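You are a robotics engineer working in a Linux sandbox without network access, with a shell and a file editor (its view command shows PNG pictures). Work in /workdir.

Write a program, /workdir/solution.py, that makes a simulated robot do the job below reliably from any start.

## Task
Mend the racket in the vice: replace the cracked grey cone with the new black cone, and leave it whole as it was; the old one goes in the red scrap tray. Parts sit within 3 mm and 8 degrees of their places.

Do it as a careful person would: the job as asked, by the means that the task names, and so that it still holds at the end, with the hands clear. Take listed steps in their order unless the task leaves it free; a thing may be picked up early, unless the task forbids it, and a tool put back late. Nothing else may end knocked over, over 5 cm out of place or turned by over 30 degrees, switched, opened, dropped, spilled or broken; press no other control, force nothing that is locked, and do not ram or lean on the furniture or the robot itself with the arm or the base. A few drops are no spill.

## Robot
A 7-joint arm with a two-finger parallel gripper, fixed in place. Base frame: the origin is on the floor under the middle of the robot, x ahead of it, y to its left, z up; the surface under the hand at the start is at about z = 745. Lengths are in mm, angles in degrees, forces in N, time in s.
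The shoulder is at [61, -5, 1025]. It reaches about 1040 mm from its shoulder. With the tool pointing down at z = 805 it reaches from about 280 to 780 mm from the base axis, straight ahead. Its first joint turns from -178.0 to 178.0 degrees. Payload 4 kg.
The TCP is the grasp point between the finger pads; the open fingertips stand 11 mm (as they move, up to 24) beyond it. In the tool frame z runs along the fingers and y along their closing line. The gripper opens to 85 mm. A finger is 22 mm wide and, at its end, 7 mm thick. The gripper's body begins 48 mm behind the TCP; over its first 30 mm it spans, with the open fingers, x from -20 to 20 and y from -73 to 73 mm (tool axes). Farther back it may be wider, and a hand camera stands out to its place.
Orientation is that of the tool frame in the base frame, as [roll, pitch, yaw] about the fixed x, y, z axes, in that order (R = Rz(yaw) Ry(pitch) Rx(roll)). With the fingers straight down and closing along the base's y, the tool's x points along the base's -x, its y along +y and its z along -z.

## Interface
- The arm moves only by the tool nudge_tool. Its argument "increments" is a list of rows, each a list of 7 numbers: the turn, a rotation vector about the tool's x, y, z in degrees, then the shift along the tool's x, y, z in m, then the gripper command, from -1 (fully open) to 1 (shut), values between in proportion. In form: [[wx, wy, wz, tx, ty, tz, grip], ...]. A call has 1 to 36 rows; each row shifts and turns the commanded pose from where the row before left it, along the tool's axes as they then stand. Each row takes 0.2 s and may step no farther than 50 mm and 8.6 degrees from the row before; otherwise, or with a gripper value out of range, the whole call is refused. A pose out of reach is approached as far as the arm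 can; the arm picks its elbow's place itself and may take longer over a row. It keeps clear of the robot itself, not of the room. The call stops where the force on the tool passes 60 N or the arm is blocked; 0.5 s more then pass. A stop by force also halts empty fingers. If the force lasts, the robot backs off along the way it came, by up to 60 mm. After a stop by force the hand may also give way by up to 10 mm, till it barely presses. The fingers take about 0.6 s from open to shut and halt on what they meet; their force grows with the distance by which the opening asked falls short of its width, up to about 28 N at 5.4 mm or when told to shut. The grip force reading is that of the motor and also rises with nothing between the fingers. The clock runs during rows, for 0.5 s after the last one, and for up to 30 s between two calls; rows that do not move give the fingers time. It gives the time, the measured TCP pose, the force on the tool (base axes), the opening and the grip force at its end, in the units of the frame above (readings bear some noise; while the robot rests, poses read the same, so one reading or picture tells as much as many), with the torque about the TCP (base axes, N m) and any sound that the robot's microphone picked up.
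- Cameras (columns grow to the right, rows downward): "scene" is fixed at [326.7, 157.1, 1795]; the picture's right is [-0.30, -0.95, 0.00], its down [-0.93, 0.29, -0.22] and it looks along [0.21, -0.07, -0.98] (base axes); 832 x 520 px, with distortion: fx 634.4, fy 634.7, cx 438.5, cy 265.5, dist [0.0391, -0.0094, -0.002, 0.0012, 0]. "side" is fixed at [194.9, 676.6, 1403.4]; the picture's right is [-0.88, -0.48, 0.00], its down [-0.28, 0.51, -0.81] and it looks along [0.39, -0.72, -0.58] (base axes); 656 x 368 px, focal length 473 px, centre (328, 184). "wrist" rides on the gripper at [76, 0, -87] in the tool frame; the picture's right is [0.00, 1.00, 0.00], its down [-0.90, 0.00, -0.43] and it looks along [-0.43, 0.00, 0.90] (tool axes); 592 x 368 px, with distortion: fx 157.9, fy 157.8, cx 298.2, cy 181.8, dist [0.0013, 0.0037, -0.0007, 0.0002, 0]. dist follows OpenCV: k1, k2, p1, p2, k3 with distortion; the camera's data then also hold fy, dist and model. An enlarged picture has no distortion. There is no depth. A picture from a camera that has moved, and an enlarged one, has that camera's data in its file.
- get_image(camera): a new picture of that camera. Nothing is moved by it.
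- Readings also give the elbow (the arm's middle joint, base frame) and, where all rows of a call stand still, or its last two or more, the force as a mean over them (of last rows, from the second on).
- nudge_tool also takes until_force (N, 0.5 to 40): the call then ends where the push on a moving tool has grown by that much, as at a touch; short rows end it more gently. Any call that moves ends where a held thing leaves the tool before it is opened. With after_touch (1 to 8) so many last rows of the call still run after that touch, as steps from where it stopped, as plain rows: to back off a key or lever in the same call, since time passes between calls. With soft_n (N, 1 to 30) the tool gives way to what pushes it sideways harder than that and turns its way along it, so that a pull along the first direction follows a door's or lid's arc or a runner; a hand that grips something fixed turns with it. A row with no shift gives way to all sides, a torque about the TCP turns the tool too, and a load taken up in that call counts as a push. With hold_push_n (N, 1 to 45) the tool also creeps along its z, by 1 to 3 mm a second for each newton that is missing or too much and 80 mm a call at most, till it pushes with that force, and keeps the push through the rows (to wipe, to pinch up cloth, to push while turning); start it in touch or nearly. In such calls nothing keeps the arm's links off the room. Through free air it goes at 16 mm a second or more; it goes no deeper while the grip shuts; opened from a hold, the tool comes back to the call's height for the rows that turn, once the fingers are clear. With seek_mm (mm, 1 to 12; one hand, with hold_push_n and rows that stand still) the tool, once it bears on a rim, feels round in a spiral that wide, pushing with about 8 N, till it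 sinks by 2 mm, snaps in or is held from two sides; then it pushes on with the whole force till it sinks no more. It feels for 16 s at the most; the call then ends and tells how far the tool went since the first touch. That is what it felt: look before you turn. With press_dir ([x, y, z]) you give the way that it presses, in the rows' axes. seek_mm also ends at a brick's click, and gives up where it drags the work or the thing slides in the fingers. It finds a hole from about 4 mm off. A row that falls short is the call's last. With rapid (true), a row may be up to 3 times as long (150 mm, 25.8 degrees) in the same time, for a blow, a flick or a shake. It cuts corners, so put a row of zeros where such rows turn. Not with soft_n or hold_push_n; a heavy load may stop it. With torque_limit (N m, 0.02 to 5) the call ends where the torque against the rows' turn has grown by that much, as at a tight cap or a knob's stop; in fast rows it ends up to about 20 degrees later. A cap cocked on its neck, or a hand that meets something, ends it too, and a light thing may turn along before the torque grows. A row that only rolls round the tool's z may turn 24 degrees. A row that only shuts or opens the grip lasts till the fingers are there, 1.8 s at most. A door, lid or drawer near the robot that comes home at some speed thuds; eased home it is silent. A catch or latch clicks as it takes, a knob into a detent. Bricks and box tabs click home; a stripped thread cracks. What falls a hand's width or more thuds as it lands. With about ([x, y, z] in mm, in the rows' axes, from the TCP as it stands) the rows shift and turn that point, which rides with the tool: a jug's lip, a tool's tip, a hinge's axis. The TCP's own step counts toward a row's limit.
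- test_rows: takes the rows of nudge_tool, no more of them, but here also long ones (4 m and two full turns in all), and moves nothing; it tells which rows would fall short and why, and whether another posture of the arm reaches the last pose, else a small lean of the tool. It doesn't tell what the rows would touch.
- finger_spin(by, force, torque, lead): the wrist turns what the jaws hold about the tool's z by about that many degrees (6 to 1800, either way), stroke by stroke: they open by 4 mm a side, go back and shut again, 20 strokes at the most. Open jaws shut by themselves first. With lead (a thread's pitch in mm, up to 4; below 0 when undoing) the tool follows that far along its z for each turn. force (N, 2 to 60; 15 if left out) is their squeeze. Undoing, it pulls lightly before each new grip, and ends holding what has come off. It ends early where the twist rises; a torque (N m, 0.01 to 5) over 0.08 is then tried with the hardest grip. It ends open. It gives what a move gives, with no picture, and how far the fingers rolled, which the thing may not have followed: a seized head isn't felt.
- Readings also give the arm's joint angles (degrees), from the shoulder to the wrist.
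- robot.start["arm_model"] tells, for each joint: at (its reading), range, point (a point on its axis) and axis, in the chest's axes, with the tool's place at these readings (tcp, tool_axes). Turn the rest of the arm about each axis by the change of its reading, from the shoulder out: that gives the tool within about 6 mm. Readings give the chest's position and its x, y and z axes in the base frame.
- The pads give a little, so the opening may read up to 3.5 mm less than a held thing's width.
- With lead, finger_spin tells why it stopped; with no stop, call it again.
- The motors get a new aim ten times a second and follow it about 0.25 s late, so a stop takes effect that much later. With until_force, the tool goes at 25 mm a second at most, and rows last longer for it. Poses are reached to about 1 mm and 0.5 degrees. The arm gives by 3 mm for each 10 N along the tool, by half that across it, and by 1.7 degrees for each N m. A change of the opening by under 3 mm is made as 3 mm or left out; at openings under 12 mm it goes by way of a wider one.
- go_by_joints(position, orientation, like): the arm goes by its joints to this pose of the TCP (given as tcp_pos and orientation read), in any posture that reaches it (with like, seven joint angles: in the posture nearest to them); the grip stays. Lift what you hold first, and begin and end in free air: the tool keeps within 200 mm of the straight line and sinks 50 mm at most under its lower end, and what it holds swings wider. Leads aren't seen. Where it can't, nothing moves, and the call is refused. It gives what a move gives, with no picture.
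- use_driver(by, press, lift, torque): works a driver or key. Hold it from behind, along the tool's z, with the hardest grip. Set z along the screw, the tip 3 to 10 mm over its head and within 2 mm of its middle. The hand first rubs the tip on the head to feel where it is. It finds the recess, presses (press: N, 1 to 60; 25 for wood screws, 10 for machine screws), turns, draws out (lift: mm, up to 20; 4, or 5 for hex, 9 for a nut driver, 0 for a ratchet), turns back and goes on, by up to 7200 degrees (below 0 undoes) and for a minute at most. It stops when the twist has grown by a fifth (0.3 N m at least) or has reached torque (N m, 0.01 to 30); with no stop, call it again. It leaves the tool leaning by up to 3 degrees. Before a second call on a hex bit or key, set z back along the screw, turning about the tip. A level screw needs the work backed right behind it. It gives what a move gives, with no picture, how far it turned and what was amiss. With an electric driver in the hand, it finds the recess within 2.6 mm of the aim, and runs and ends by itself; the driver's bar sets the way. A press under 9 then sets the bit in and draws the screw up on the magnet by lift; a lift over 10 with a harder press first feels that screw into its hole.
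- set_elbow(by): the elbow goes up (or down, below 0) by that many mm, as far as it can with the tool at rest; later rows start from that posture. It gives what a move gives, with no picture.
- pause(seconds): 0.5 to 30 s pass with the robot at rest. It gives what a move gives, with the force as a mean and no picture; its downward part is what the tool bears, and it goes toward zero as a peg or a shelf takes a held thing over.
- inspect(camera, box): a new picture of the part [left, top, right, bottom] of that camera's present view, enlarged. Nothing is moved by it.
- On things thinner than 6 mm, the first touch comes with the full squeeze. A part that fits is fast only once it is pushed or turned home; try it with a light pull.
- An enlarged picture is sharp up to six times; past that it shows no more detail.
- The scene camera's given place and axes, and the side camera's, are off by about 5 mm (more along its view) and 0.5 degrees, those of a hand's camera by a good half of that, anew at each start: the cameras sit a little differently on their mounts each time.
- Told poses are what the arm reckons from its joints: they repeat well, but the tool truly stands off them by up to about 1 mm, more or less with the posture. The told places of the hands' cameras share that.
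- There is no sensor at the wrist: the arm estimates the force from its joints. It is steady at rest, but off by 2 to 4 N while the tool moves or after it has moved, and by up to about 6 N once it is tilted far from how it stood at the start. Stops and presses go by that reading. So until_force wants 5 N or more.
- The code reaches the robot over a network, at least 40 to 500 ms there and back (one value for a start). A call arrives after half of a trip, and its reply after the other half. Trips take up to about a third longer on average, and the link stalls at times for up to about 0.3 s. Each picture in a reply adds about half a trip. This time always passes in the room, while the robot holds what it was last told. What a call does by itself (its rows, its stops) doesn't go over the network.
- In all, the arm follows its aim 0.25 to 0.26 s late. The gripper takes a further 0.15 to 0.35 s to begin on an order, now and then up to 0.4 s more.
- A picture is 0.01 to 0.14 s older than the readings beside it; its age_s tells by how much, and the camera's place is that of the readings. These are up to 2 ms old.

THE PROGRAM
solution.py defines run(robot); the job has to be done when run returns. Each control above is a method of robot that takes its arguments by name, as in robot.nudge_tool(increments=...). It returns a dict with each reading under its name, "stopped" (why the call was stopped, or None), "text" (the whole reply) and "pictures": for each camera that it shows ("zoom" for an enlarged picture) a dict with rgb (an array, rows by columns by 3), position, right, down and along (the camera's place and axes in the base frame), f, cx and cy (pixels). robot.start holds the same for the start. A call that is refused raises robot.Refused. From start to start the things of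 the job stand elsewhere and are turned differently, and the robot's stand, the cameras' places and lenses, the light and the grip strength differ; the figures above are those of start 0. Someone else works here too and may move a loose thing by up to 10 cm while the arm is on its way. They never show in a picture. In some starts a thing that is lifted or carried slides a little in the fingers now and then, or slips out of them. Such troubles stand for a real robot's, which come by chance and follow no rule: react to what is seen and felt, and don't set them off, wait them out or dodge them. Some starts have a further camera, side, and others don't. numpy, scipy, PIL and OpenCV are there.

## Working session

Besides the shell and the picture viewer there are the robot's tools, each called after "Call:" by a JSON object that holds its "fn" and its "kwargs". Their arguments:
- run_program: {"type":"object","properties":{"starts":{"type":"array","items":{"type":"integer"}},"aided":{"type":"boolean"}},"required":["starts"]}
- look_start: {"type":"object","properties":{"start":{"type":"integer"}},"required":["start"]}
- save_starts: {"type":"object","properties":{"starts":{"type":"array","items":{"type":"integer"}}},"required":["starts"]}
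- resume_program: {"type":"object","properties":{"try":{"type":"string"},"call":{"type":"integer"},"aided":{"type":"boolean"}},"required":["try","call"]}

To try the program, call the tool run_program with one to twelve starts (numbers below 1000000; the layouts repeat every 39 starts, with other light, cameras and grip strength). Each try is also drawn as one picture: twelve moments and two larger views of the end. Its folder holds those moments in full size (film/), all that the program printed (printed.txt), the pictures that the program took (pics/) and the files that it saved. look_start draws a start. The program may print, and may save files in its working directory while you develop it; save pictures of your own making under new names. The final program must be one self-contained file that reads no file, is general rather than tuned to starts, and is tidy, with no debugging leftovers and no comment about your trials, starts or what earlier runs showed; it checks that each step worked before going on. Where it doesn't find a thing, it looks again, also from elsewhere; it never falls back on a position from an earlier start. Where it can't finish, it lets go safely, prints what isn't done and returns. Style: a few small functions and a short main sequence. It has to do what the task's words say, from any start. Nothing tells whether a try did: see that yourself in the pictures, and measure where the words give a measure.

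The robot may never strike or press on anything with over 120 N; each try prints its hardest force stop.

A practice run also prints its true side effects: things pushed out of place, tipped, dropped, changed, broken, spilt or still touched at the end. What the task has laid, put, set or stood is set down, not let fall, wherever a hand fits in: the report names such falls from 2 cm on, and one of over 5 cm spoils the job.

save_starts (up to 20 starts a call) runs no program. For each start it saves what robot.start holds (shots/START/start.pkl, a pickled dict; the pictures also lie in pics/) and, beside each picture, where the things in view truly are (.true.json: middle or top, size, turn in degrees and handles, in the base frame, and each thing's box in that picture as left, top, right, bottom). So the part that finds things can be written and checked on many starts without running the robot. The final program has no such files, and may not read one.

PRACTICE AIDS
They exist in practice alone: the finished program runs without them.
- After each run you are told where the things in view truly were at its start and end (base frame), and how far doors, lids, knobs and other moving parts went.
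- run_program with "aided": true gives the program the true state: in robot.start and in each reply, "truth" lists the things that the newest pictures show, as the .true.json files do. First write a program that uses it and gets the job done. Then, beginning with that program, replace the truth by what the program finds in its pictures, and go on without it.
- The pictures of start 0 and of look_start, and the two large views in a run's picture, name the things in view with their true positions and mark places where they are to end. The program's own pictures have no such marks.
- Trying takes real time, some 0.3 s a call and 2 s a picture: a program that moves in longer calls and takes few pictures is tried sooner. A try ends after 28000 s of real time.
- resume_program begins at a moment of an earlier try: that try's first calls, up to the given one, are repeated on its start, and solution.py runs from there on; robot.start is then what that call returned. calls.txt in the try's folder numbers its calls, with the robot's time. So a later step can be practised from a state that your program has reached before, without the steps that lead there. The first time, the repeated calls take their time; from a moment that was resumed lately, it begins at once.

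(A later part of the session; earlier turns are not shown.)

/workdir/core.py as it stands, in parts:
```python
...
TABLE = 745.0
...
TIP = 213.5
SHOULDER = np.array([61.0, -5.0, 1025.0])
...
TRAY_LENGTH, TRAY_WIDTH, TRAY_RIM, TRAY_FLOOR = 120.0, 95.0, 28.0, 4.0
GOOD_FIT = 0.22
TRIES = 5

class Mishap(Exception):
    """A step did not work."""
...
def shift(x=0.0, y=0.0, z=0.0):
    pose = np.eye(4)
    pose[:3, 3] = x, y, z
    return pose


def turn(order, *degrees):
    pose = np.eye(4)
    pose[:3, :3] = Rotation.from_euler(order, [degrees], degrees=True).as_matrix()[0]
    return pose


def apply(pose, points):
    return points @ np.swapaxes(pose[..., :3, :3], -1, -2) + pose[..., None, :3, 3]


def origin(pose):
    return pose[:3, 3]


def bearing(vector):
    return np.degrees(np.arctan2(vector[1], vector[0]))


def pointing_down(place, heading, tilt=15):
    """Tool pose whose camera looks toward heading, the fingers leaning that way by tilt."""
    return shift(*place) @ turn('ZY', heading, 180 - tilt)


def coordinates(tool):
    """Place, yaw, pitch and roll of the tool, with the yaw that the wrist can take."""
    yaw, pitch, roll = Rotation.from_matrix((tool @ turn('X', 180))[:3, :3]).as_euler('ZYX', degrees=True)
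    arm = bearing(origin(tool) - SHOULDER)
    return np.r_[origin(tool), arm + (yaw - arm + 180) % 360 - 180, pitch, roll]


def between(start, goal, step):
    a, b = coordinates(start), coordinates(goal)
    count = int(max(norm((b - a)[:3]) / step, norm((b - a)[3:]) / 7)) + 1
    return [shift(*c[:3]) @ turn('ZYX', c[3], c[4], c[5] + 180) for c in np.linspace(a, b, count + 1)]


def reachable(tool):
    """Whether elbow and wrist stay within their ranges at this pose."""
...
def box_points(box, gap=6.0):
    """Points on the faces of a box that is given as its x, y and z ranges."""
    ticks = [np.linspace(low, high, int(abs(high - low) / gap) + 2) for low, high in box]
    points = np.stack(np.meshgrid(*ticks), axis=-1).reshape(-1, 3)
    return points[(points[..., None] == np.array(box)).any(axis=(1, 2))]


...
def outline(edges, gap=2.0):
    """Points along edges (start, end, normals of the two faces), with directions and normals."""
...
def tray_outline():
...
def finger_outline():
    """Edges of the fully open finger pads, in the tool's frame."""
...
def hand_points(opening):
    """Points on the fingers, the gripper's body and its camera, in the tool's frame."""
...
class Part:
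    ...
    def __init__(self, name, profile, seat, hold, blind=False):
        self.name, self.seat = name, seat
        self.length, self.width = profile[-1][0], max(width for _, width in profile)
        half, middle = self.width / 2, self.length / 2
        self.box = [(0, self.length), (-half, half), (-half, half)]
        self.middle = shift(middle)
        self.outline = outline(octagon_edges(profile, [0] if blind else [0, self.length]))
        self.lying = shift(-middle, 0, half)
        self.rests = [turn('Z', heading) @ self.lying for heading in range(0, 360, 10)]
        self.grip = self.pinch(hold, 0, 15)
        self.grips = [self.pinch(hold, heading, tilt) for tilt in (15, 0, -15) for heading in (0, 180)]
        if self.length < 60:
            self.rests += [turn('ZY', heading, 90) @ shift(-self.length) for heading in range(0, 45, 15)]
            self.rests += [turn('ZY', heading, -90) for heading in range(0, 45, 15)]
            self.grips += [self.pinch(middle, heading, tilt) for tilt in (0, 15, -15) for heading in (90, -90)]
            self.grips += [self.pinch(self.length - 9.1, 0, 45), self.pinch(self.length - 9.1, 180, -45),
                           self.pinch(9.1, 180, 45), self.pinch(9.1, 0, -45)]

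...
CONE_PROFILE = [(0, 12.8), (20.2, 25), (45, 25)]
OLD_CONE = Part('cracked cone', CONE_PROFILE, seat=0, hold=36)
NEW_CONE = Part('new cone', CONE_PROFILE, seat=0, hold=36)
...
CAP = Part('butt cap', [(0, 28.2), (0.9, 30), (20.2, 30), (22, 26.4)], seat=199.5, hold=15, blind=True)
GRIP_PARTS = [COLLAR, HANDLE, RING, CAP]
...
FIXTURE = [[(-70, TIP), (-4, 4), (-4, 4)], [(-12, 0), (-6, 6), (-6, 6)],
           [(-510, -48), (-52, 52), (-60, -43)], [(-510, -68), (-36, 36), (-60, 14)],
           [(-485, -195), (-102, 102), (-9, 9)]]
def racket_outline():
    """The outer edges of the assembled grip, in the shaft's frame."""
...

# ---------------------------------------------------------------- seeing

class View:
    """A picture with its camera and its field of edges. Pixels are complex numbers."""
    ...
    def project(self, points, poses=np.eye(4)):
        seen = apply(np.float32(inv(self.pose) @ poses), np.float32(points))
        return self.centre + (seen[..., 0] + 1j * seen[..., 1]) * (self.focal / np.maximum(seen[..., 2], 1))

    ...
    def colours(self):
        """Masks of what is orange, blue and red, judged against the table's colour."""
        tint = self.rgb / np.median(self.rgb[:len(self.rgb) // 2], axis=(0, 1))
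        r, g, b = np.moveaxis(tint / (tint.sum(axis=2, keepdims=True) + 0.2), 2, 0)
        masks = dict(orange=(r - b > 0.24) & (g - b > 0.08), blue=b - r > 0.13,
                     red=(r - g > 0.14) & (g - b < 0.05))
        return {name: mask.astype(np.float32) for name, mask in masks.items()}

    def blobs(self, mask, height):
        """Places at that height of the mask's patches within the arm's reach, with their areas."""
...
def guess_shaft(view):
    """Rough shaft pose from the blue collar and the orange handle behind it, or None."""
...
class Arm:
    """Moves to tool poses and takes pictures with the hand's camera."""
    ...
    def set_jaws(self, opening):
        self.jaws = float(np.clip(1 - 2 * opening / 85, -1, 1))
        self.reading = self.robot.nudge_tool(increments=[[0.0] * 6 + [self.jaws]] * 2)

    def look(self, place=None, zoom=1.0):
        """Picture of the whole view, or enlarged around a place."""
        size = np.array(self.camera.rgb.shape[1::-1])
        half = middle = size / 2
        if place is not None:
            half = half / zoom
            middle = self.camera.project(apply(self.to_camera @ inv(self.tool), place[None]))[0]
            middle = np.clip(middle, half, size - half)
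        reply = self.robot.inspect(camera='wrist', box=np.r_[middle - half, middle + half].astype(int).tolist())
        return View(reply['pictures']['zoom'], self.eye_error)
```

```bash
cd /workdir && python3 - <<'E'
s=open('core.py').read()
a=s.index("    def look(self, place=None")
s=s[:a]+'''    def pixel(self, place):
        """Where the hand's camera shows a place, and how many pixels a millimetre takes there."""
        seen = self.to_camera @ inv(self.tool) @ shift(*place)
        return self.camera.project([(0, 0, 0)], seen)[0], self.camera.focal / norm(origin(seen - self.camera.pose))

    def look(self, place=None, radius=60):
        """Picture of the whole view, or enlarged to show that radius around a place."""
        half = middle = np.array(self.camera.rgb.shape[1::-1]) / 2
        if place is not None:
            pixel, scale = self.pixel(place)
            size, half = 2 * half, half * np.clip(radius * scale / half[1], 1 / 6, 1)
            middle = np.clip([pixel.real, pixel.imag], half, size - half)
        reply = self.robot.inspect(camera='wrist', box=np.r_[middle - half, middle + half].astype(int).tolist())
        return View(reply['pictures']['zoom'], self.eye_error)


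# ---------------------------------------------------------------- the bench

def roomiest(options, room, enough):
    """The first option with enough room, or else the one with the most; and its room."""
    best = None, -np.inf
    for option in options:
        best = max(best, (option, room(option)), key=lambda pair: pair[1])
        if best[1] >= enough:
            break
    return best


class Bench:
    """Where things are believed to be, and what room they leave for the hand."""

    def __init__(self):
        self.shaft = self.tray = None
        self.where = {}

    def along(self, x, y=0.0, z=0.0):
        """A pose in the shaft's frame, with y counted toward the robot."""
        return self.shaft @ shift(x, y * np.sign(inv(self.shaft)[1, 3]), z)

    def heading(self):
        return bearing(self.shaft[:3, 0])

    def middle(self, part):
        return origin(self.where[part] @ part.middle)

    def on_shaft(self, part):
        x, y, z = origin(inv(self.shaft) @ self.where[part])
        return x < TIP and np.hypot(y, z) < 12

    def in_tray(self, place):
        if self.tray is None:
            return False
        x, y, _ = apply(inv(self.tray), place[None])[0]
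        return abs(x) < TRAY_LENGTH / 2 and abs(y) < TRAY_WIDTH / 2

    def ground(self, place):
        return np.r_[place[:2], TABLE + TRAY_FLOOR * self.in_tray(place)]

    def obstacles(self, without=None):
        """Poses and boxes of all that stands here; the leaflet leans back behind racket and tray."""
        if self.shaft is None:
            return []
        things = [(self.shaft, box) for box in FIXTURE]
        things += [(pose, part.box) for part, pose in self.where.items() if part is not without]
        side, behind = np.sign(inv(self.shaft)[1, 3]), 60
        if self.tray is not None:
            things += [(self.tray, wall) for wall in TRAY_WALLS]
            behind = max(behind, 5 + (-side * apply(inv(self.shaft) @ self.tray, TRAY_OUTLINE[0])[:, 1]).max())
        return things + [(self.along(100, -behind - rise / 2 - 100, rise - 25), [(-500, 500), (-100, 100), (-35, 35)])
                         for rise in (0, 70, 140, 210)]

    def room(self, points, without=None):
        """The least gap that points leave to the obstacles when they come down from above."""
        gaps = [np.inf]
        for pose, box in self.obstacles(without):
            low, high = np.transpose(box)
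            level = apply(pose, (low + high)[None] / 2)[0, 2]
            local = apply(inv(pose), np.maximum(points, (-np.inf, -np.inf, level)))
            gaps.append(np.maximum(low - local, local - high).max(axis=1).min())
        return min(gaps)

    def room_to_hold(self, part, pose, grip):
        tool = pose @ grip.tool
        if not (reachable(tool) and reachable(shift(z=50) @ tool)):
            return -np.inf
        hand = apply(tool, hand_points(grip.width + SPREAD))
        if hand[:, 2].min() < TABLE:
            return -np.inf
        return self.room(np.vstack([hand, apply(pose, part.outline[0, ::4])]), part)

    def table_spots(self, part):
        """Poses for a part on the table before the shaft's end, the nearest first."""
        offsets = sorted(product(range(-90, 200, 35), range(100, 290, 35)), key=norm)
        return [shift(*self.ground(origin(self.along(TIP + x, y)))) @ turn('Z', self.heading()) @ part.lying
                for x, y in offsets]

    def tray_spots(self, part):
        """Poses for a part in the tray, the most central first."""
        offsets = sorted(product(range(-32, 33, 8), range(-24, 25, 8)), key=norm)
        return [shift(*origin(self.tray @ shift(x, y, TRAY_FLOOR))) @ turn('Z', self.heading() + swing) @ part.lying
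                for x, y in offsets for swing in sorted(range(-180, 180, 18), key=abs)]

    def best_spot(self, part, grip, spots, enough):
        return roomiest(spots, lambda spot: self.room_to_hold(part, spot, grip), enough)

    def best_roll(self, part, grip):
        """Of the eight poses that are alike for the part, the one that suits this grip."""
        return self.best_spot(part, grip, [self.where[part] @ turn('X', 45 * k) for k in range(8)], np.inf)

    def strays(self, view, without):
        """Places at which the picture shows something that nothing known accounts for."""
        around = cv2.medianBlur(view.rgb.astype(np.uint8), 41).astype(np.float32)
        mask = (np.abs(view.rgb - around) / (around + 20)).max(axis=2) > 0.12
        mask = np.uint8(mask & (around.mean(axis=2) > 0.5 * np.median(view.rgb[:len(view.rgb) // 2])))
        for pose, box in self.obstacles(without)[:-4]:
            pixels = view.project(box_points(np.add(box, (-4, 4)), 500), pose)
            cv2.fillConvexPoly(mask, cv2.convexHull(np.int32(np.c_[pixels.real, pixels.imag])), 0)
        mask = cv2.morphologyEx(mask, cv2.MORPH_CLOSE, np.ones((3, 3)))
        return [place for place, area in view.blobs(mask, TABLE + 12)
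                if area > 100 and self.room(place[None], without) > -8]


# ---------------------------------------------------------------- the job

class Job:
    """The steps of the repair. Each raises Mishap where it finds that it has not worked."""

    def __init__(self, robot):
        self.arm, self.bench = Arm(robot), Bench()
        self.held = self.grip = None
        self.seated = set()
        self.exits = []

    # Moving

    def move(self, goal, step=30, **guard):
        arrived = self.arm.move(goal, step, **guard)
        if self.held:
            part = self.held
            self.bench.where[part] = self.arm.tool @ inv(self.grip.tool)
            if self.arm.opening < self.grip.width - 6:
                self.held = None
                raise Mishap(f'the {part.name} slipped out of the fingers')
        return arrived

    def place(self, pose, step=30, **guard):
        """Move the held part to a pose."""
        return self.move(pose @ self.grip.tool, step, **guard)

    def travel(self, goal):
        """Go up, across and down, no higher than the things on the way ask for."""
        body = hand_points(self.arm.opening)
        if self.held:
            body = np.vstack([body, apply(inv(self.grip.tool), self.held.outline[0, ::4])])
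        ends = self.arm.aim, goal
        for height in max(end[2, 3] for end in ends) + np.arange(0, 200, 15):
            raised = [shift(z=height - end[2, 3]) @ end for end in ends]
            sweep = np.vstack([apply(pose, body) for pose in between(*raised, 20)])
            if sweep[:, 2].min() > TABLE + 38 and self.bench.room(sweep, self.held) > 8:
                break
        for waypoint in raised + [goal]:
            if np.abs(waypoint - self.arm.aim).max() > 0.01 and not (self.move(waypoint) or self.move(waypoint, 10)):
                raise Mishap('the arm could not go where it should')

    def hover(self, place, heading):
        """Take the camera over a place, if it can so that it looks toward heading."""
        inward = (SHOULDER - place) * (1, 1, 0) / norm((SHOULDER - place)[:2])
        poses = [pointing_down(place + inward * back + (0, 0, height), way) @ shift(-10)
                 for back in (0, 40, 80, 130) for height in (85, 130) for way in (heading, self.bench.heading(), 150)]
        body = hand_points(self.arm.opening)
        pose, room = roomiest(filter(reachable, poses), lambda pose: self.bench.room(apply(pose, body), self.held), 15)
        if room < 5:
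            raise Mishap('a thing lies where the camera cannot get')
        self.travel(pose)

    # Finding

    def survey(self):
        """Pictures of the table from one high place after another."""
        for x, y, heading in LOOKOUTS:
            self.travel(pointing_down((x, y, TABLE + 335), heading, 0))
            yield self.arm.look()

    def calibrate(self):
        """Learn where the camera truly sits from a picture of the open fingers over bare table."""
        for x, y in ((60, 130), (120, 200), (0, 200)):
            self.travel(pointing_down(origin(self.bench.along(TIP + x, y, 150)), self.bench.heading(), 0))
            view = self.arm.look(origin(self.arm.tool), 55)
            fingers, score = fit([view], FINGER_OUTLINE, self.arm.tool, [10, 10, 12, 0, 0, 1.2])
            if score > 2 * GOOD_FIT:
                self.arm.eye_error += view.pose[:3, :3].T @ origin(self.arm.tool - fingers)
                return
        raise Mishap('the fingers could not be made out in the picture')

    def view_racket(self):
        views = []
        for x, y in ((60, 0), (140, 50), (TIP, 0)):
            self.travel(pointing_down(origin(self.bench.along(x + 10, y, 90)), self.bench.heading()))
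            views.append(self.arm.look(origin(self.bench.along(x - 20)), 75))
        return views

    def find_racket(self):
        self.arm.set_jaws(85)
        self.arm.swing(pointing_down((*LOOKOUTS[0][:2], TABLE + 335), LOOKOUTS[0][2], 0))
        for view in self.survey():
            guess = guess_shaft(view)
            if guess is None:
                continue
            self.believe_shaft(guess)
            self.calibrate()
            views = self.view_racket()
            shaft, score = fit(views, RACKET_OUTLINE, guess @ shift(130), [20, 15, 6, 0, 0, 8], shift(-130), (6, 3, 1))
            shaft, score = fit(views, RACKET_OUTLINE, shaft @ shift(130), [8, 2, 4, 0, 0, 1.5], shift(-130), (2, 1))
            if score > GOOD_FIT:
                self.seated = {OLD_CONE, *GRIP_PARTS}
                return self.believe_shaft(shaft)
        raise Mishap('the racket was not found')

    def believe_shaft(self, shaft):
        self.bench.shaft = shaft
        self.bench.where = {part: shaft @ shift(part.seat) for part in [OLD_CONE] + GRIP_PARTS}

    def see_tray(self, place):
        """Fit the tray's rim around the red patch that is nearest to a place."""
        view = self.arm.look(place, 170)
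        patches = [spot for spot, area in view.blobs(view.colours()['red'], TABLE + 15) if area > 800]
        if not patches:
            return False
        spot = min(patches, key=lambda spot: norm(spot - place))
        tray, score = fit_resting(view, TRAY_OUTLINE, TRAY_RESTS, np.r_[spot[:2], TABLE], 40)
        if score > GOOD_FIT:
            self.bench.tray = tray
        return score > GOOD_FIT

    def find_tray(self):
        for view in self.survey():
            if any(self.see_tray(place) for place, area in view.blobs(view.colours()['red'], TABLE + 15)[:2]):
                return
        raise Mishap('the scrap tray was not found')

    def check_tray(self):
        """Look at the tray from close by, since it may have been moved."""
        self.hover(origin(self.bench.tray) + (0, 0, 40), self.bench.heading())
        if not self.see_tray(origin(self.bench.tray)):
            self.find_tray()

    def see_part(self, part, place):
        """Best fit of a part that rests near a place, and its score."""
        view = self.arm.look(place, 50 + part.length / 2)
        pose, score = fit_resting(view, part.outline, part.rests, self.bench.ground(place), 18 + part.length / 6)
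        middle = origin(pose @ part.middle)
        if any(norm(middle - self.bench.middle(other)) < 18 for other in self.bench.where if other is not part):
            return pose, 0
        flipped = pose @ shift(part.length) @ turn('Z', 180)
        if part in self.bench.where and part.profile is not CONE_PROFILE:
            pose = max(pose, flipped, key=lambda either: either[:3, 0] @ self.bench.where[part][:3, 0])
        return pose, score

    def see_on_shaft(self, part):
        x = origin(inv(self.bench.shaft) @ self.bench.where[part])[0]
        view = self.arm.look(self.bench.middle(part), 50 + part.length / 2)
        return fit([view], part.outline, self.bench.along(max(x, part.seat)), [12, 1.5, 1.5, 0, 0, 0])

    def confirm(self, part):
        """Look closely where the part is believed to be; whether it is there or near by."""
        if self.bench.on_shaft(part):
            self.hover(self.bench.middle(part), self.bench.heading())
            pose, score = self.see_on_shaft(part)
            if score > GOOD_FIT:
                self.bench.where[part] = pose
                return True
        place = self.bench.ground(self.bench.middle(part)) + (0, 0, part.width / 2)
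        self.hover(place, bearing(self.bench.where[part][:3, 0]))
        pose, score = self.see_part(part, place)
        if score > GOOD_FIT:
            self.bench.where[part] = pose
        return score > GOOD_FIT

    def locate(self, part):
        if part in self.seated or part in self.bench.where and self.confirm(part):
            return
        for view in self.survey():
            view.rgb[int(self.arm.pixel(origin(self.arm.tool @ shift(12, 0, 26)))[0].imag):] = 0
            sightings = [self.see_part(part, place) for place in self.bench.strays(view, part)[:8]]
            pose, score = max(sightings, key=lambda found: found[1], default=(None, 0))
            if score > GOOD_FIT:
                self.bench.where[part] = pose
                if self.confirm(part):
                    return
        raise Mishap(f'the {part.name} was not found')

    # Handling

    def pick(self, part, pose, grip):
        tool = pose @ grip.tool
        self.arm.set_jaws(grip.width + SPREAD)
        self.travel(shift(z=45) @ tool)
        self.move(tool, 6, until_force=12)
        if norm(origin(self.arm.tool - tool)) > 5:
            raise Mishap(f'something is in the way of the {part.name}')
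        self.seated.discard(part)
        self.arm.set_jaws(0)
        if abs(self.arm.opening - grip.width) > 3:
            raise Mishap(f'the fingers missed the {part.name}')
        self.held, self.grip = part, grip

    def release(self):
        self.arm.set_jaws(min(self.arm.opening + SPREAD, 85))
        self.held = None
        self.move(shift(z=45) @ self.arm.aim, 15)

    def measure_grip(self):
        """See how the held part sits in the fingers, as it may have slid."""
        part, tool = self.held, self.arm.tool
        pivot = tool @ shift(z=12)
        local = inv(pivot) @ tool @ inv(self.grip.tool)
        view = self.arm.look(origin(pivot @ local @ shift(5)), 42)
        pose, score = fit([view], part.outline, pivot, [10, 1.2, 10, 0, 14, 0], local, (2, 1))
        if score > GOOD_FIT * 0.8:
            self.grip = self.grip._replace(tool=inv(pose) @ tool)
            self.bench.where[part] = pose
        return score > GOOD_FIT * 0.8

    def draw_off(self, part):
        """Take a part off the shaft; where it comes off tells exactly where the shaft's tip is."""
        pose = self.bench.where[part]
        self.pick(part, pose, part.grip)
        if part is CAP:
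            self.place(pose @ shift(10), 1)
        if not self.place(self.bench.along(TIP + STANDOFF), 10):
            raise Mishap(f'the {part.name} would not come off')
        if self.measure_grip():
            self.exits.append(origin(inv(self.bench.shaft) @ self.bench.where[part])[1:])

    def take(self, part, spots):
        """Get a part into the hand, by a grip with which it can be laid on one of the spots."""
        if self.bench.on_shaft(part):
            return self.draw_off(part)

        def room(grip):
            here = self.bench.best_roll(part, grip)[1]
            return min(here, self.bench.best_spot(part, grip, spots, 5)[1]) if here > -10 else here

        grip, gap = roomiest(part.grips, room, 5)
        if gap < -10:
            raise Mishap(f'the {part.name} lies where the hand cannot take it')
        self.pick(part, self.bench.best_roll(part, grip)[0], grip)

    def lay(self, spots, enough):
        """Set the held part down on the best of the spots, and let go."""
        part = self.held
        spot, room = self.bench.best_spot(part, self.grip, spots, enough)
        if room < 0:
            raise Mishap(f'there is no room to lay the {part.name} down')
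        self.travel(shift(z=45) @ spot @ self.grip.tool)
        self.place(shift(z=-1) @ spot, 4, until_force=8)
        if self.bench.where[part][2, 3] > spot[2, 3] + 12:
            raise Mishap(f'the {part.name} met something on its way down')
        self.bench.where[part] = spot
        self.release()

    def enter(self):
        """Get the held part's bore over the shaft's tip, feeling around it if need be."""
        tip = self.bench.shaft @ shift(TIP, *np.median(self.exits or [(0, 0)], axis=0))
        self.travel(tip @ shift(STANDOFF + 10) @ self.grip.tool)
        self.place(tip @ shift(STANDOFF), 5)
        for y, z in ((0, 0), (0, 0), (0, 2.5), (0, -2.5), (2.5, 0), (-2.5, 0)):
            self.measure_grip()
            self.place(tip @ shift(STANDOFF - 5, y, z), 3)
            self.place(tip @ shift(-7, y, z), 2, until_force=8)
            if origin(inv(tip) @ self.bench.where[self.held])[0] < -3.5:
                return tip @ shift(-TIP, y, z)
            self.place(tip @ shift(STANDOFF, y, z), 5)
        raise Mishap(f'the {self.held.name} would not go onto the shaft')

    def push_home(self, line):
        """Slide the held part along a line till it bears on its seat; the cap has to snap in."""
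        part = self.held
        if part is not CAP:
            self.place(line @ shift(part.seat + 8), 6, until_force=15)
        for force in ((30, 40, 40) if part is CAP else (8, 12, 16)):
            self.place(line @ shift(part.seat - force), 2, until_force=force)
            short = origin(inv(line) @ self.bench.where[part])[0] - part.seat
            if 'snap' in self.arm.reading['text'] if part is CAP else short < 2.5:
                return
        raise Mishap(f'the {part.name} would not go home')

    def let_go(self):
        """Leave what is held on the shaft or on the table, and take the hand up."""
        if self.held and not self.bench.on_shaft(self.held):
            for skipped in range(0, 30, 10):
                try:
                    return self.lay(self.bench.table_spots(self.held)[skipped:], 25)
                except Mishap:
                    if not self.held:
                        break
        self.release()

    # Steps

    def park(self, part):
        self.locate(part)
        if self.bench.on_shaft(part):
            self.draw_off(part)
            self.lay(self.bench.table_spots(part), 25)
            self.locate(part)

    def scrap(self, part):
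        self.locate(part)
        if self.bench.on_shaft(part) or not self.bench.in_tray(self.bench.middle(part)):
            self.take(part, self.bench.tray_spots(part)[::3])
            self.check_tray()
            self.lay(self.bench.tray_spots(part), 12)
            self.check_tray()
            self.locate(part)
        if not self.bench.in_tray(self.bench.middle(part)):
            raise Mishap(f'the {part.name} is not in the tray')

    def mount(self, part):
        self.locate(part)
        if self.bench.on_shaft(part):
            self.pick(part, self.bench.where[part], part.grip)
            line = self.bench.shaft
        else:
            if self.bench.best_roll(part, part.grip)[1] < 4:
                self.take(part, self.bench.table_spots(part))
                self.lay(self.bench.table_spots(part), 25)
                self.locate(part)
            pose, room = self.bench.best_roll(part, part.grip)
            if room < 0:
                raise Mishap(f'the {part.name} lies awkwardly')
            self.pick(part, pose, part.grip)
            line = self.enter()
        self.push_home(line)
        self.release()
        self.bench.where[part] = self.bench.along(part.seat)
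        self.seated.add(part)

    def inspect(self):
        """See that every part sits in its place."""
        views = self.view_racket()
        for part in [NEW_CONE] + GRIP_PARTS:
            near = min(views, key=lambda view: norm(origin(view.pose - self.bench.along(part.seat - 90))))
            pose, score = fit([near], part.outline, self.bench.along(part.seat), [5, 1.5, 1.5, 0, 0, 0])
            if score < GOOD_FIT / 2 or abs(origin(inv(self.bench.shaft) @ pose)[0] - part.seat) > 3:
                raise Mishap(f'the {part.name} is not seen in its place')

    def persist(self, step, *parts):
        """Do a step, and do it again from a fresh look where it goes wrong."""
        for tries_left in reversed(range(TRIES)):
            try:
                return step(*parts)
            except Mishap as mishap:
                print(f'{step.__name__}: {mishap}')
                self.let_go()
                if not tries_left:
                    raise


def run(robot):
    job = Job(robot)
    steps = [(job.find_racket,), (job.find_tray,), (job.locate, NEW_CONE)]
    steps += [(job.park, part) for part in reversed(GRIP_PARTS)]
    steps += [(job.scrap, OLD_CONE)]
    steps += [(job.mount, part) for part in [NEW_CONE] + GRIP_PARTS]
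    steps += [(job.inspect,)]
    try:
        while steps:
            job.persist(*steps[0])
            steps.pop(0)
        print('The racket is mended and the cracked cone is in the tray.')
    except (Mishap, robot.Refused) as reason:
        print(f'Stopped: {reason}. Not done:',
              ', '.join(' '.join([step.__name__] + [part.name for part in parts]) for step, *parts in steps))
'''
s=s.replace("self.name, self.seat = name, seat","self.name, self.profile, self.seat = name, profile, seat")
s=s.replace("GOOD_FIT = 0.22\n","""LOOKOUTS = [(540, 100, 180), (520, -130, 180), (500, 300, 180), (460, -50, 90), (460, 250, 270)]
SPREAD = 16.0
STANDOFF = 12.0
GOOD_FIT = 0.22
""")
s=s.replace("""# ---------------------------------------------------------------- seeing
""","""RACKET_OUTLINE, TRAY_OUTLINE, FINGER_OUTLINE = racket_outline(), tray_outline(), finger_outline()
TRAY_RESTS = [turn('Z', heading) for heading in range(0, 180, 5)]
TRAY_WALLS = [[(s * 57 - 3, s * 57 + 3), (-47.5, 47.5), (0, TRAY_RIM)] for s in (-1, 1)]
TRAY_WALLS += [[(-60, 60), (s * 44.5 - 3, s * 44.5 + 3), (0, TRAY_RIM)] for s in (-1, 1)]


# ---------------------------------------------------------------- seeing
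""")
open('core.py','w').write(s)
E
cat > dev.py <<'E'


# ======== development wrapper ========
import pickle as _pk, builtins as _bi, traceback as _tb, time as _tm
np.set_printoptions(precision=1,suppress=True,linewidth=200)
_LOG=open('log.txt','w')
def log(*a):
    _LOG.write(' '.join(str(x) for x in a)+'\n'); _LOG.flush()
def print(*a):
    log('PRINT',*a); _bi.print(*a)
_N=[0]; _J=[None]; _calls=[0]
def _caller(k=2):
    import sys
    f=sys._getframe(k); out=[]
    while f and len(out)<3:
        n=f.f_code.co_name
        if n not in('move','place','_w','_move','<listcomp>','<genexpr>','persist'): out.append(n)
        f=f.f_back
    return '<'.join(out)
_om=Arm.move
def _move(self,goal,step=30,**g):
    r=_om(self,goal,step,**g); t=self.reading
    ex=[l for l in t['text'].split('\n') if not l.startswith(('clock','tcp_pos','orient','wrist_f','ft_t','opening','gripper_f','joint','elbow','chest','mean f'))]
    log(f"  mv {_caller():28s} t={t['clock']:.0f} c={coordinates(self.tool)} e={origin(self.tool-goal)} F={t['wrist_force']} op={t['opening']} j6,7={t['joint angles'][5:]}",(t['stopped'] or '')[:90],[e for e in ex if e!=t['stopped']] or '')
    return r
Arm.move=_move
_oj=Arm.set_jaws
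def _jaws(self,o):
    _oj(self,o); log(f"  jaws {o:.0f} -> {self.opening} gf={self.reading['gripper_force']} F={self.reading['wrist_force']}")
Arm.set_jaws=_jaws
_ov=View.__init__
def _vi(self,picture,eye_error=np.zeros(3)):
    _ov(self,picture,eye_error); self.raw=picture; self.err=np.array(eye_error); self.name='start'
View.__init__=_vi
_ol=Arm.look
def _look(self,*a,**k):
    v=_ol(self,*a,**k); _N[0]+=1; v.name='%03d_%s'%(_N[0],_caller().split('<')[0])
    cv2.imwrite(v.name+'.png',v.raw['rgb'][...,::-1]); b=_J[0].bench
    _pk.dump(dict(pic={k:x for k,x in v.raw.items() if k!='rgb'},tool=self.tool,err=v.err,args=a,shaft=b.shaft,tray=b.tray,where={p.name:m for p,m in b.where.items()}),open(v.name+'.pkl','wb'))
    log('  look',v.name); return v
Arm.look=_look
_of=fit; _depth=[0]
def _desc(m): return f"{origin(m)} h={bearing(m[:3,0]):.1f} p={np.degrees(np.arcsin(np.clip(m[2,0],-1,1))):.1f}"
def fit(views,model,pivot,span,local=np.eye(4),*a,**k):
    m,s=_of(views,model,pivot,span,local,*a,**k)
    if not _depth[0]: log(f'  fit {_caller():28s} {_desc(m)} score={s:.2f} d={origin(inv(pivot@local)@m)}')
    return m,s
_or=fit_resting
def fit_resting(view,*a):
    _depth[0]=1; m,s=_or(view,*a); _depth[0]=0
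    log(f'  rest {_caller():28s} {_desc(m)} score={s:.2f}'); return m,s
_op=Job.persist
def _persist(self,step,*parts):
    log('==',step.__name__,*[p.name for p in parts],'cpu %.0f'%_tm.process_time()); return _op(self,step,*parts)
Job.persist=_persist
_oi=Job.__init__
def _ji(self,robot):
    _oi(self,robot); _J[0]=self
Job.__init__=_ji
_ob=Bench.best_spot
def _bs(self,part,grip,spots,enough):
    m,r=_ob(self,part,grip,spots,enough)
    if m is not None: log(f'  spot {_caller():28s} {_desc(m)} room={r:.1f}')
    return m,r
Bench.best_spot=_bs
_run=run
def run(robot):
    try: _run(robot)
    except Exception:
        log(_tb.format_exc()); raise
    finally:
        log('exits',np.array(_J[0].exits).round(1).tolist(),'cpu %.0f'%_tm.process_time())
E
cat core.py dev.py > solution.py; python3 -c "
import core,numpy as np
print(len(core.hand_points(40)), core.RACKET_OUTLINE.shape, [p.outline.shape[1] for p in [core.OLD_CONE]+core.GRIP_PARTS])
for p in [core.OLD_CONE]+core.GRIP_PARTS: print(p.name,p.grip.tool[:3,3].round(1))
"
```

```text
1484 (4, 1304, 3) [320, 256, 704, 224, 280]
cracked cone [29.9  0.  14.4]
collar [ 9.4  0.  13.3]
handle [38.9  0.  14.4]
balance ring [10.4  0.  15. ]
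butt cap [ 9.   0.  11.6]
```

Call:
{"fn": "run_program", "kwargs": {"starts": [39,75]}}

```text
start 39: the program ran to its end; ended at 327 s after 236 calls; force stops 0; side effects: none; picture: runs/009_start39/film.png
truly, at the start (base frame, mm): new black cone middle [478.0, 45.0, 758.0], turned 100.0 degrees; blue collar middle [646.0, 162.0, 804.0], turned -90.0 degrees; orange racket handle middle [646.0, 234.0, 804.0], turned 90.0 degrees; balance ring middle [646.0, 304.0, 804.0], turned -90.0 degrees; white butt cap middle [646.0, 321.0, 805.0], turned -90.0 degrees; cracked grey cone middle [646.0, 133.0, 804.0], turned -90.0 degrees; red scrap tray top [499.0, 171.0, 749.0], turned 34.0 degrees; red scrap tray middle [499.0, 171.0, 759.0], turned 34.0 degrees
truly, at the end (base frame, mm): new black cone middle [646.0, 132.0, 804.0], turned 0.0 degrees; blue collar middle [646.0, 162.0, 804.0], turned 0.0 degrees; orange racket handle middle [646.0, 234.0, 804.0], turned 0.0 degrees; balance ring middle [646.0, 304.0, 804.0], turned 0.0 degrees; white butt cap middle [646.0, 321.0, 805.0], turned -180.0 degrees; cracked grey cone middle [499.0, 171.0, 761.0], turned 126.0 degrees; red scrap tray top [499.0, 171.0, 749.0], turned 34.0 degrees; red scrap tray middle [499.0, 171.0, 759.0], turned 34.0 degrees; handle leaflet middle [870.0, 118.0, 878.0], turned -87.0 degrees
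The racket is mended and the cracked cone is in the tray.

start 75: the program ran to its end; ended at 518 s after 295 calls; force stops 0; side effects: none; picture: runs/009_start75/film.png
truly, at the start (base frame, mm): new black cone middle [558.0, -44.0, 758.0], turned 84.0 degrees; blue collar middle [596.0, 12.0, 804.0], turned -90.0 degrees; orange racket handle middle [596.0, 85.0, 804.0], turned 90.0 degrees; balance ring middle [596.0, 155.0, 804.0], turned -90.0 degrees; white butt cap middle [596.0, 171.0, 805.0], turned -90.0 degrees; cracked grey cone middle [596.0, -17.0, 804.0], turned -90.0 degrees; red scrap tray top [431.0, -29.0, 749.0], turned 38.0 degrees; red scrap tray middle [431.0, -29.0, 759.0], turned 38.0 degrees; handle leaflet middle [835.0, 177.0, 878.0], turned -93.0 degrees
truly, at the end (base frame, mm): new black cone middle [596.0, -17.0, 804.0], turned -180.0 degrees; blue collar middle [596.0, 12.0, 804.0], turned 0.0 degrees; orange racket handle middle [596.0, 84.0, 805.0], turned 180.0 degrees; balance ring middle [596.0, 154.0, 804.0], turned 0.0 degrees; white butt cap middle [596.0, 171.0, 805.0], turned -172.0 degrees; cracked grey cone middle [432.0, -29.0, 761.0], turned 126.0 degrees; red scrap tray top [431.0, -29.0, 749.0], turned 38.0 degrees; handle leaflet middle [835.0, 177.0, 878.0], turned -93.0 degrees; red scrap tray middle [431.0, -29.0, 759.0], turned 38.0 degrees
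solution.py:481: UserWarning: Gimbal lock detected. Setting third angle to zero since it is not possible to uniquely determine all angles.
  if not (reachable(tool) and reachable(shift(z=50) @ tool)):
mount: the collar would not go onto the shaft
The racket is mended and the cracked cone is in the tray.
```

```bash
cd /workdir && grep -v '  mv \|jaws\|  look' runs/009_start39/log.txt | cut -c1-130; echo; grep -v '  mv \|jaws\|  look\|spot best_roll' runs/009_start75/log.txt | cut -c1-130 | sed -n '/scrap/,$p' | head -70
```

```text
== find_racket cpu 0
  fit calibrate<find_racket<_persist [515.5 383.9 954.5] h=-90.4 p=-0.2 score=0.72 d=[-1.  -0.3  1. ]
  fit find_racket<_persist<run     [645.8 109.6 804.4] h=89.8 p=0.0 score=0.38 d=[ 0.9 -1.  -0.1]
  fit find_racket<_persist<run     [645.7 109.4 804.7] h=89.8 p=0.0 score=0.38 d=[-0.2  0.   0.3]
== find_tray cpu 1
  rest see_tray<find_tray<_persist  [497.7 168.7 745. ] h=34.2 p=0.0 score=0.54
== locate new cone cpu 2
  rest see_part<locate<_persist     [444.8 113.4 745. ] h=49.1 p=90.0 score=0.11
  rest see_part<locate<_persist     [ 455.8 -417.   757.5] h=-177.3 p=0.0 score=0.11
  rest see_part<locate<_persist     [479.1  19.7 757.5] h=99.4 p=0.0 score=0.43
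  rest see_part<locate<_persist     [516.5 137.  761.5] h=-153.7 p=0.0 score=0.10
  rest see_part<locate<_persist     [424.9 166.9 757.5] h=57.8 p=0.0 score=0.07
  rest see_part<locate<_persist     [514.5 134.5 757.5] h=46.4 p=0.0 score=0.08
  rest see_part<locate<_persist     [ 418.3 -423.7  757.5] h=180.0 p=0.0 score=0.08
  rest see_part<locate<_persist     [493.4 196.3 761.5] h=34.1 p=0.0 score=0.25
  rest see_part<confirm<locate      [481.   21.6 757.5] h=99.5 p=0.0 score=0.46
== park butt cap cpu 5
  fit measure_grip<draw_off<park   [646.6 335.  804.9] h=89.9 p=-0.6 score=0.37 d=[-0.2 -0.2  0.5]
  spot lay<park<_persist            [546.5 397.1 760. ] h=89.8 p=0.0 room=42.7
  rest see_part<confirm<locate      [546.4 398.2 760. ] h=89.4 p=0.0 score=0.46
== park balance ring cpu 5
  fit measure_grip<draw_off<park   [646.5 333.9 804.2] h=89.7 p=-0.4 score=0.40 d=[-1.1 -0.3 -0.2]
  spot lay<park<_persist            [511.4 333.2 757. ] h=89.8 p=0.0 room=37.3
  rest see_part<confirm<locate      [511.6 344.9 757. ] h=-90.4 p=0.0 score=0.45
== park handle cpu 5
  fit measure_grip<draw_off<park   [647.4 335.7 807. ] h=89.7 p=-0.6 score=0.41 d=[-0.3  0.1  0.3]
  spot lay<park<_persist            [441.1 238.4 757.5] h=89.8 p=0.0 room=25.5
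  rest see_part<confirm<locate      [441.6 369.2 757.5] h=-90.3 p=0.0 score=0.53
== park collar cpu 6
  fit measure_grip<draw_off<park   [646.  335.9 804.3] h=90.1 p=-0.2 score=0.38 d=[0.5 0.2 0.2]
  spot lay<park<_persist            [546.8 471.1 758.5] h=89.8 p=0.0 room=34.0
  rest see_part<confirm<locate      [547.7 471.8 758.5] h=89.9 p=0.0 score=0.52
== scrap cracked cone cpu 7
  fit measure_grip<draw_off<take   [646.5 335.  807.3] h=90.0 p=-0.3 score=0.36 d=[-0.4 -0.1  1. ]
  rest see_tray<check_tray<scrap    [499.7 169.6 745. ] h=34.2 p=0.0 score=0.37
  spot lay<scrap<_persist           [512.9 151.4 761.5] h=125.8 p=0.0 room=13.6
  rest see_tray<check_tray<scrap    [499.1 170.1 745. ] h=33.9 p=0.0 score=0.44
  rest see_part<confirm<locate      [511.4 152.1 761.5] h=125.4 p=0.0 score=0.41
== mount new cone cpu 8
  rest see_part<confirm<locate      [480.9  21.6 757.5] h=99.6 p=0.0 score=0.46
  spot best_roll<mount<_persist     [480.9  21.6 757.5] h=99.6 p=0.0 room=23.8
  spot best_roll<mount<_persist     [480.9  21.6 757.5] h=99.6 p=0.0 room=23.8
  fit measure_grip<enter<mount     [647.3 333.5 805.9] h=89.9 p=-0.3 score=0.43 d=[-1.  -0.2  0.9]
== mount collar cpu 9
  rest see_part<confirm<locate      [547.8 471.7 758.5] h=89.9 p=0.0 score=0.54
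  spot best_roll<mount<_persist     [547.8 471.7 758.5] h=89.9 p=0.0 room=34.9
  spot best_roll<mount<_persist     [547.8 471.7 758.5] h=89.9 p=0.0 room=34.9
  fit measure_grip<enter<mount     [646.2 334.5 805.8] h=89.6 p=-0.4 score=0.41 d=[ 0.2 -0.2  0.6]
== mount handle cpu 9
  rest see_part<confirm<locate      [441.5 369.  757.5] h=-90.3 p=0.0 score=0.53
  spot best_roll<mount<_persist     [440.7 239.  757.5] h=89.7 p=0.0 room=25.9
  spot best_roll<mount<_persist     [440.7 239.  757.5] h=89.7 p=0.0 room=25.9
  fit measure_grip<enter<mount     [647.1 334.5 806.9] h=89.6 p=-0.9 score=0.34 d=[-0.  -0.2  1.1]
== mount balance ring cpu 10
  rest see_part<confirm<locate      [511.4 344.9 757. ] h=-90.3 p=0.0 score=0.46
  spot best_roll<mount<_persist     [511.3 334.9 757. ] h=89.7 p=0.0 room=36.8
  spot best_roll<mount<_persist     [511.3 334.9 757. ] h=89.7 p=0.0 room=36.8
  fit measure_grip<enter<mount     [646.8 333.8 806.6] h=89.7 p=0.0 score=0.40 d=[-0.6 -0.2  2. ]
== mount butt cap cpu 10
  rest see_part<confirm<locate      [546.5 398.2 760. ] h=89.4 p=0.0 score=0.44
  spot best_roll<mount<_persist     [546.5 398.2 760. ] h=89.4 p=0.0 room=43.4
  spot best_roll<mount<_persist     [546.5 398.2 760. ] h=89.4 p=0.0 room=43.4
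  fit measure_grip<enter<mount     [647.  335.1 806.3] h=90.0 p=-0.3 score=0.36 d=[-0.1 -0.4  1.1]
== inspect cpu 11
  fit inspect<_persist<run         [645.5 109.7 804.6] h=89.8 p=0.0 score=0.35 d=[ 0.4  0.3 -0.1]
  fit inspect<_persist<run         [645.8 153.3 806.1] h=89.8 p=0.0 score=0.30 d=[-1.1  0.   1.4]
  fit inspect<_persist<run         [645.5 167.6 806.2] h=89.8 p=0.0 score=0.29 d=[-0.8  0.4  1.5]
  fit inspect<_persist<run         [646.1 297.4 806.1] h=89.8 p=0.0 score=0.29 d=[-1.3  0.2  1.5]
  fit inspect<_persist<run         [646.5 309.  804.6] h=89.8 p=0.0 score=0.33 d=[ 0.2 -0.2 -0.1]
PRINT The racket is mended and the cracked cone is in the tray.
exits [[-0.2, 0.3], [-0.1, -0.4], [-1.0, 2.3], [0.3, -0.4], [-0.2, 2.6]] cpu 11

== scrap cracked cone cpu 7
  fit measure_grip<draw_off<take   [595.9 186.2 806.6] h=90.0 p=-0.3 score=0.32 d=[ 0.1  0.2 -0.4]
  rest see_tray<check_tray<scrap    [431.7 -28.7 745. ] h=38.4 p=0.0 score=0.42
  spot lay<scrap<_persist           [444.9 -46.9 761.5] h=126.1 p=0.0 room=15.0
  rest see_tray<check_tray<scrap    [431.9 -28.5 745. ] h=37.9 p=0.0 score=0.45
  rest see_part<confirm<locate      [445.  -46.2 761.5] h=125.8 p=0.0 score=0.35
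== mount new cone cpu 8
  rest see_part<confirm<locate      [555.1 -65.5 757.5] h=84.1 p=0.0 score=0.25
  spot room<roomiest<take           [496.5 131.2 757.5] h=90.1 p=0.0 room=6.2
  spot room<roomiest<take           [496.6  96.2 757.5] h=90.1 p=0.0 room=23.0
  spot room<roomiest<take           [496.5 131.2 757.5] h=90.1 p=0.0 room=5.4
  spot room<roomiest<take           [496.5 131.2 757.5] h=90.1 p=0.0 room=5.4
  spot room<roomiest<take           [496.6  96.2 757.5] h=90.1 p=0.0 room=23.0
  spot room<roomiest<take           [496.5 131.2 757.5] h=90.1 p=0.0 room=6.2
  spot room<roomiest<take           [496.5 166.2 757.5] h=90.1 p=0.0 room=9.9
  spot room<roomiest<take           [496.5 166.2 757.5] h=90.1 p=0.0 room=9.9
  spot room<roomiest<take           [496.5 166.2 757.5] h=90.1 p=0.0 room=9.9
  spot room<roomiest<take           [426.4 236.1 757.5] h=90.1 p=0.0 room=7.1
  spot room<roomiest<take           [496.6  96.2 757.5] h=90.1 p=0.0 room=13.9
  spot lay<mount<_persist           [426.3 306.1 757.5] h=90.1 p=0.0 room=41.0
  rest see_part<confirm<locate      [427.8 306.6 757.5] h=90.0 p=0.0 score=0.45
  fit measure_grip<enter<mount     [596.8 185.9 806. ] h=90.3 p=-0.2 score=0.39 d=[-0.3 -0.3 -0.7]
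== mount collar cpu 10
  rest see_part<confirm<locate      [496.7 322.1 758.5] h=89.6 p=0.0 score=0.50
  fit measure_grip<enter<mount     [595.7 186.1 805.7] h=89.8 p=-0.2 score=0.35 d=[ 1.1 -0.  -0.7]
  fit measure_grip<enter<mount     [596.3 184.8 806.6] h=89.8 p=-0.6 score=0.35 d=[-0.2 -0.1  0.7]
  fit measure_grip<enter<mount     [596.  185.3 806. ] h=90.0 p=0.2 score=0.35 d=[-0.6  0.  -0.1]
  fit measure_grip<enter<mount     [596.2 185.3 807.5] h=89.8 p=-0.0 score=0.36 d=[0.  0.3 0.1]
  fit measure_grip<enter<mount     [596.2 185.7 803.7] h=89.8 p=0.0 score=0.34 d=[ 0.  -0.3 -0. ]
  fit measure_grip<enter<mount     [593.6 185.8 805.6] h=89.6 p=-0.4 score=0.35 d=[0.2 0.1 0.1]
PRINT mount: the collar would not go onto the shaft
  spot lay<let_go<_persist          [496.3 321.7 758.5] h=90.1 p=0.0 room=35.0
  rest see_part<confirm<locate      [497.7 335.8 758.5] h=-90.7 p=0.0 score=0.50
  fit measure_grip<enter<mount     [595.8 186.  805.8] h=89.6 p=-0.6 score=0.38 d=[ 1.   0.1 -1. ]
== mount handle cpu 11
  rest see_part<confirm<locate      [392.8 219.4 757.5] h=-90.3 p=0.0 score=0.50
  fit measure_grip<enter<mount     [596.8 187.  806.1] h=89.9 p=-1.1 score=0.32 d=[ 1.1 -0.3  0.3]
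== mount balance ring cpu 12
  rest see_part<confirm<locate      [462.1 193.7 757. ] h=-90.2 p=0.0 score=0.44
  fit measure_grip<enter<mount     [596.5 185.7 805.6] h=89.9 p=-0.1 score=0.42 d=[-0.  -0.7 -0.1]
== mount butt cap cpu 12
  rest see_part<confirm<locate      [496.6 247.4 760. ] h=90.1 p=0.0 score=0.41
  fit measure_grip<enter<mount     [596.2 187.5 806.1] h=90.0 p=-1.1 score=0.38 d=[ 1.3 -0.1  0.2]
== inspect cpu 13
  fit inspect<_persist<run         [597.1 -39.  805.1] h=90.1 p=0.0 score=0.31 d=[ 0.7 -0.4  0.1]
  fit inspect<_persist<run         [596.4   6.  803.8] h=90.1 p=0.0 score=0.30 d=[ 0.7  0.2 -1.2]
  fit inspect<_persist<run         [596.8  19.7 804.9] h=90.1 p=0.0 score=0.45 d=[ 0.5 -0.2 -0.1]
  fit inspect<_persist<run         [595.9 148.3 806.4] h=90.1 p=0.0 score=0.29 d=[-1.2  0.6  1.4]
  fit inspect<_persist<run         [596.7 160.1 804.2] h=90.1 p=0.0 score=0.34 d=[ 0.4 -0.2 -0.8]
PRINT The racket is mended and the cracked cone is in the tray.
exits [[-0.4, -0.3], [-0.1, -0.2], [0.3, 0.8], [0.3, 1.1], [0.6, 1.6]] cpu 13
```

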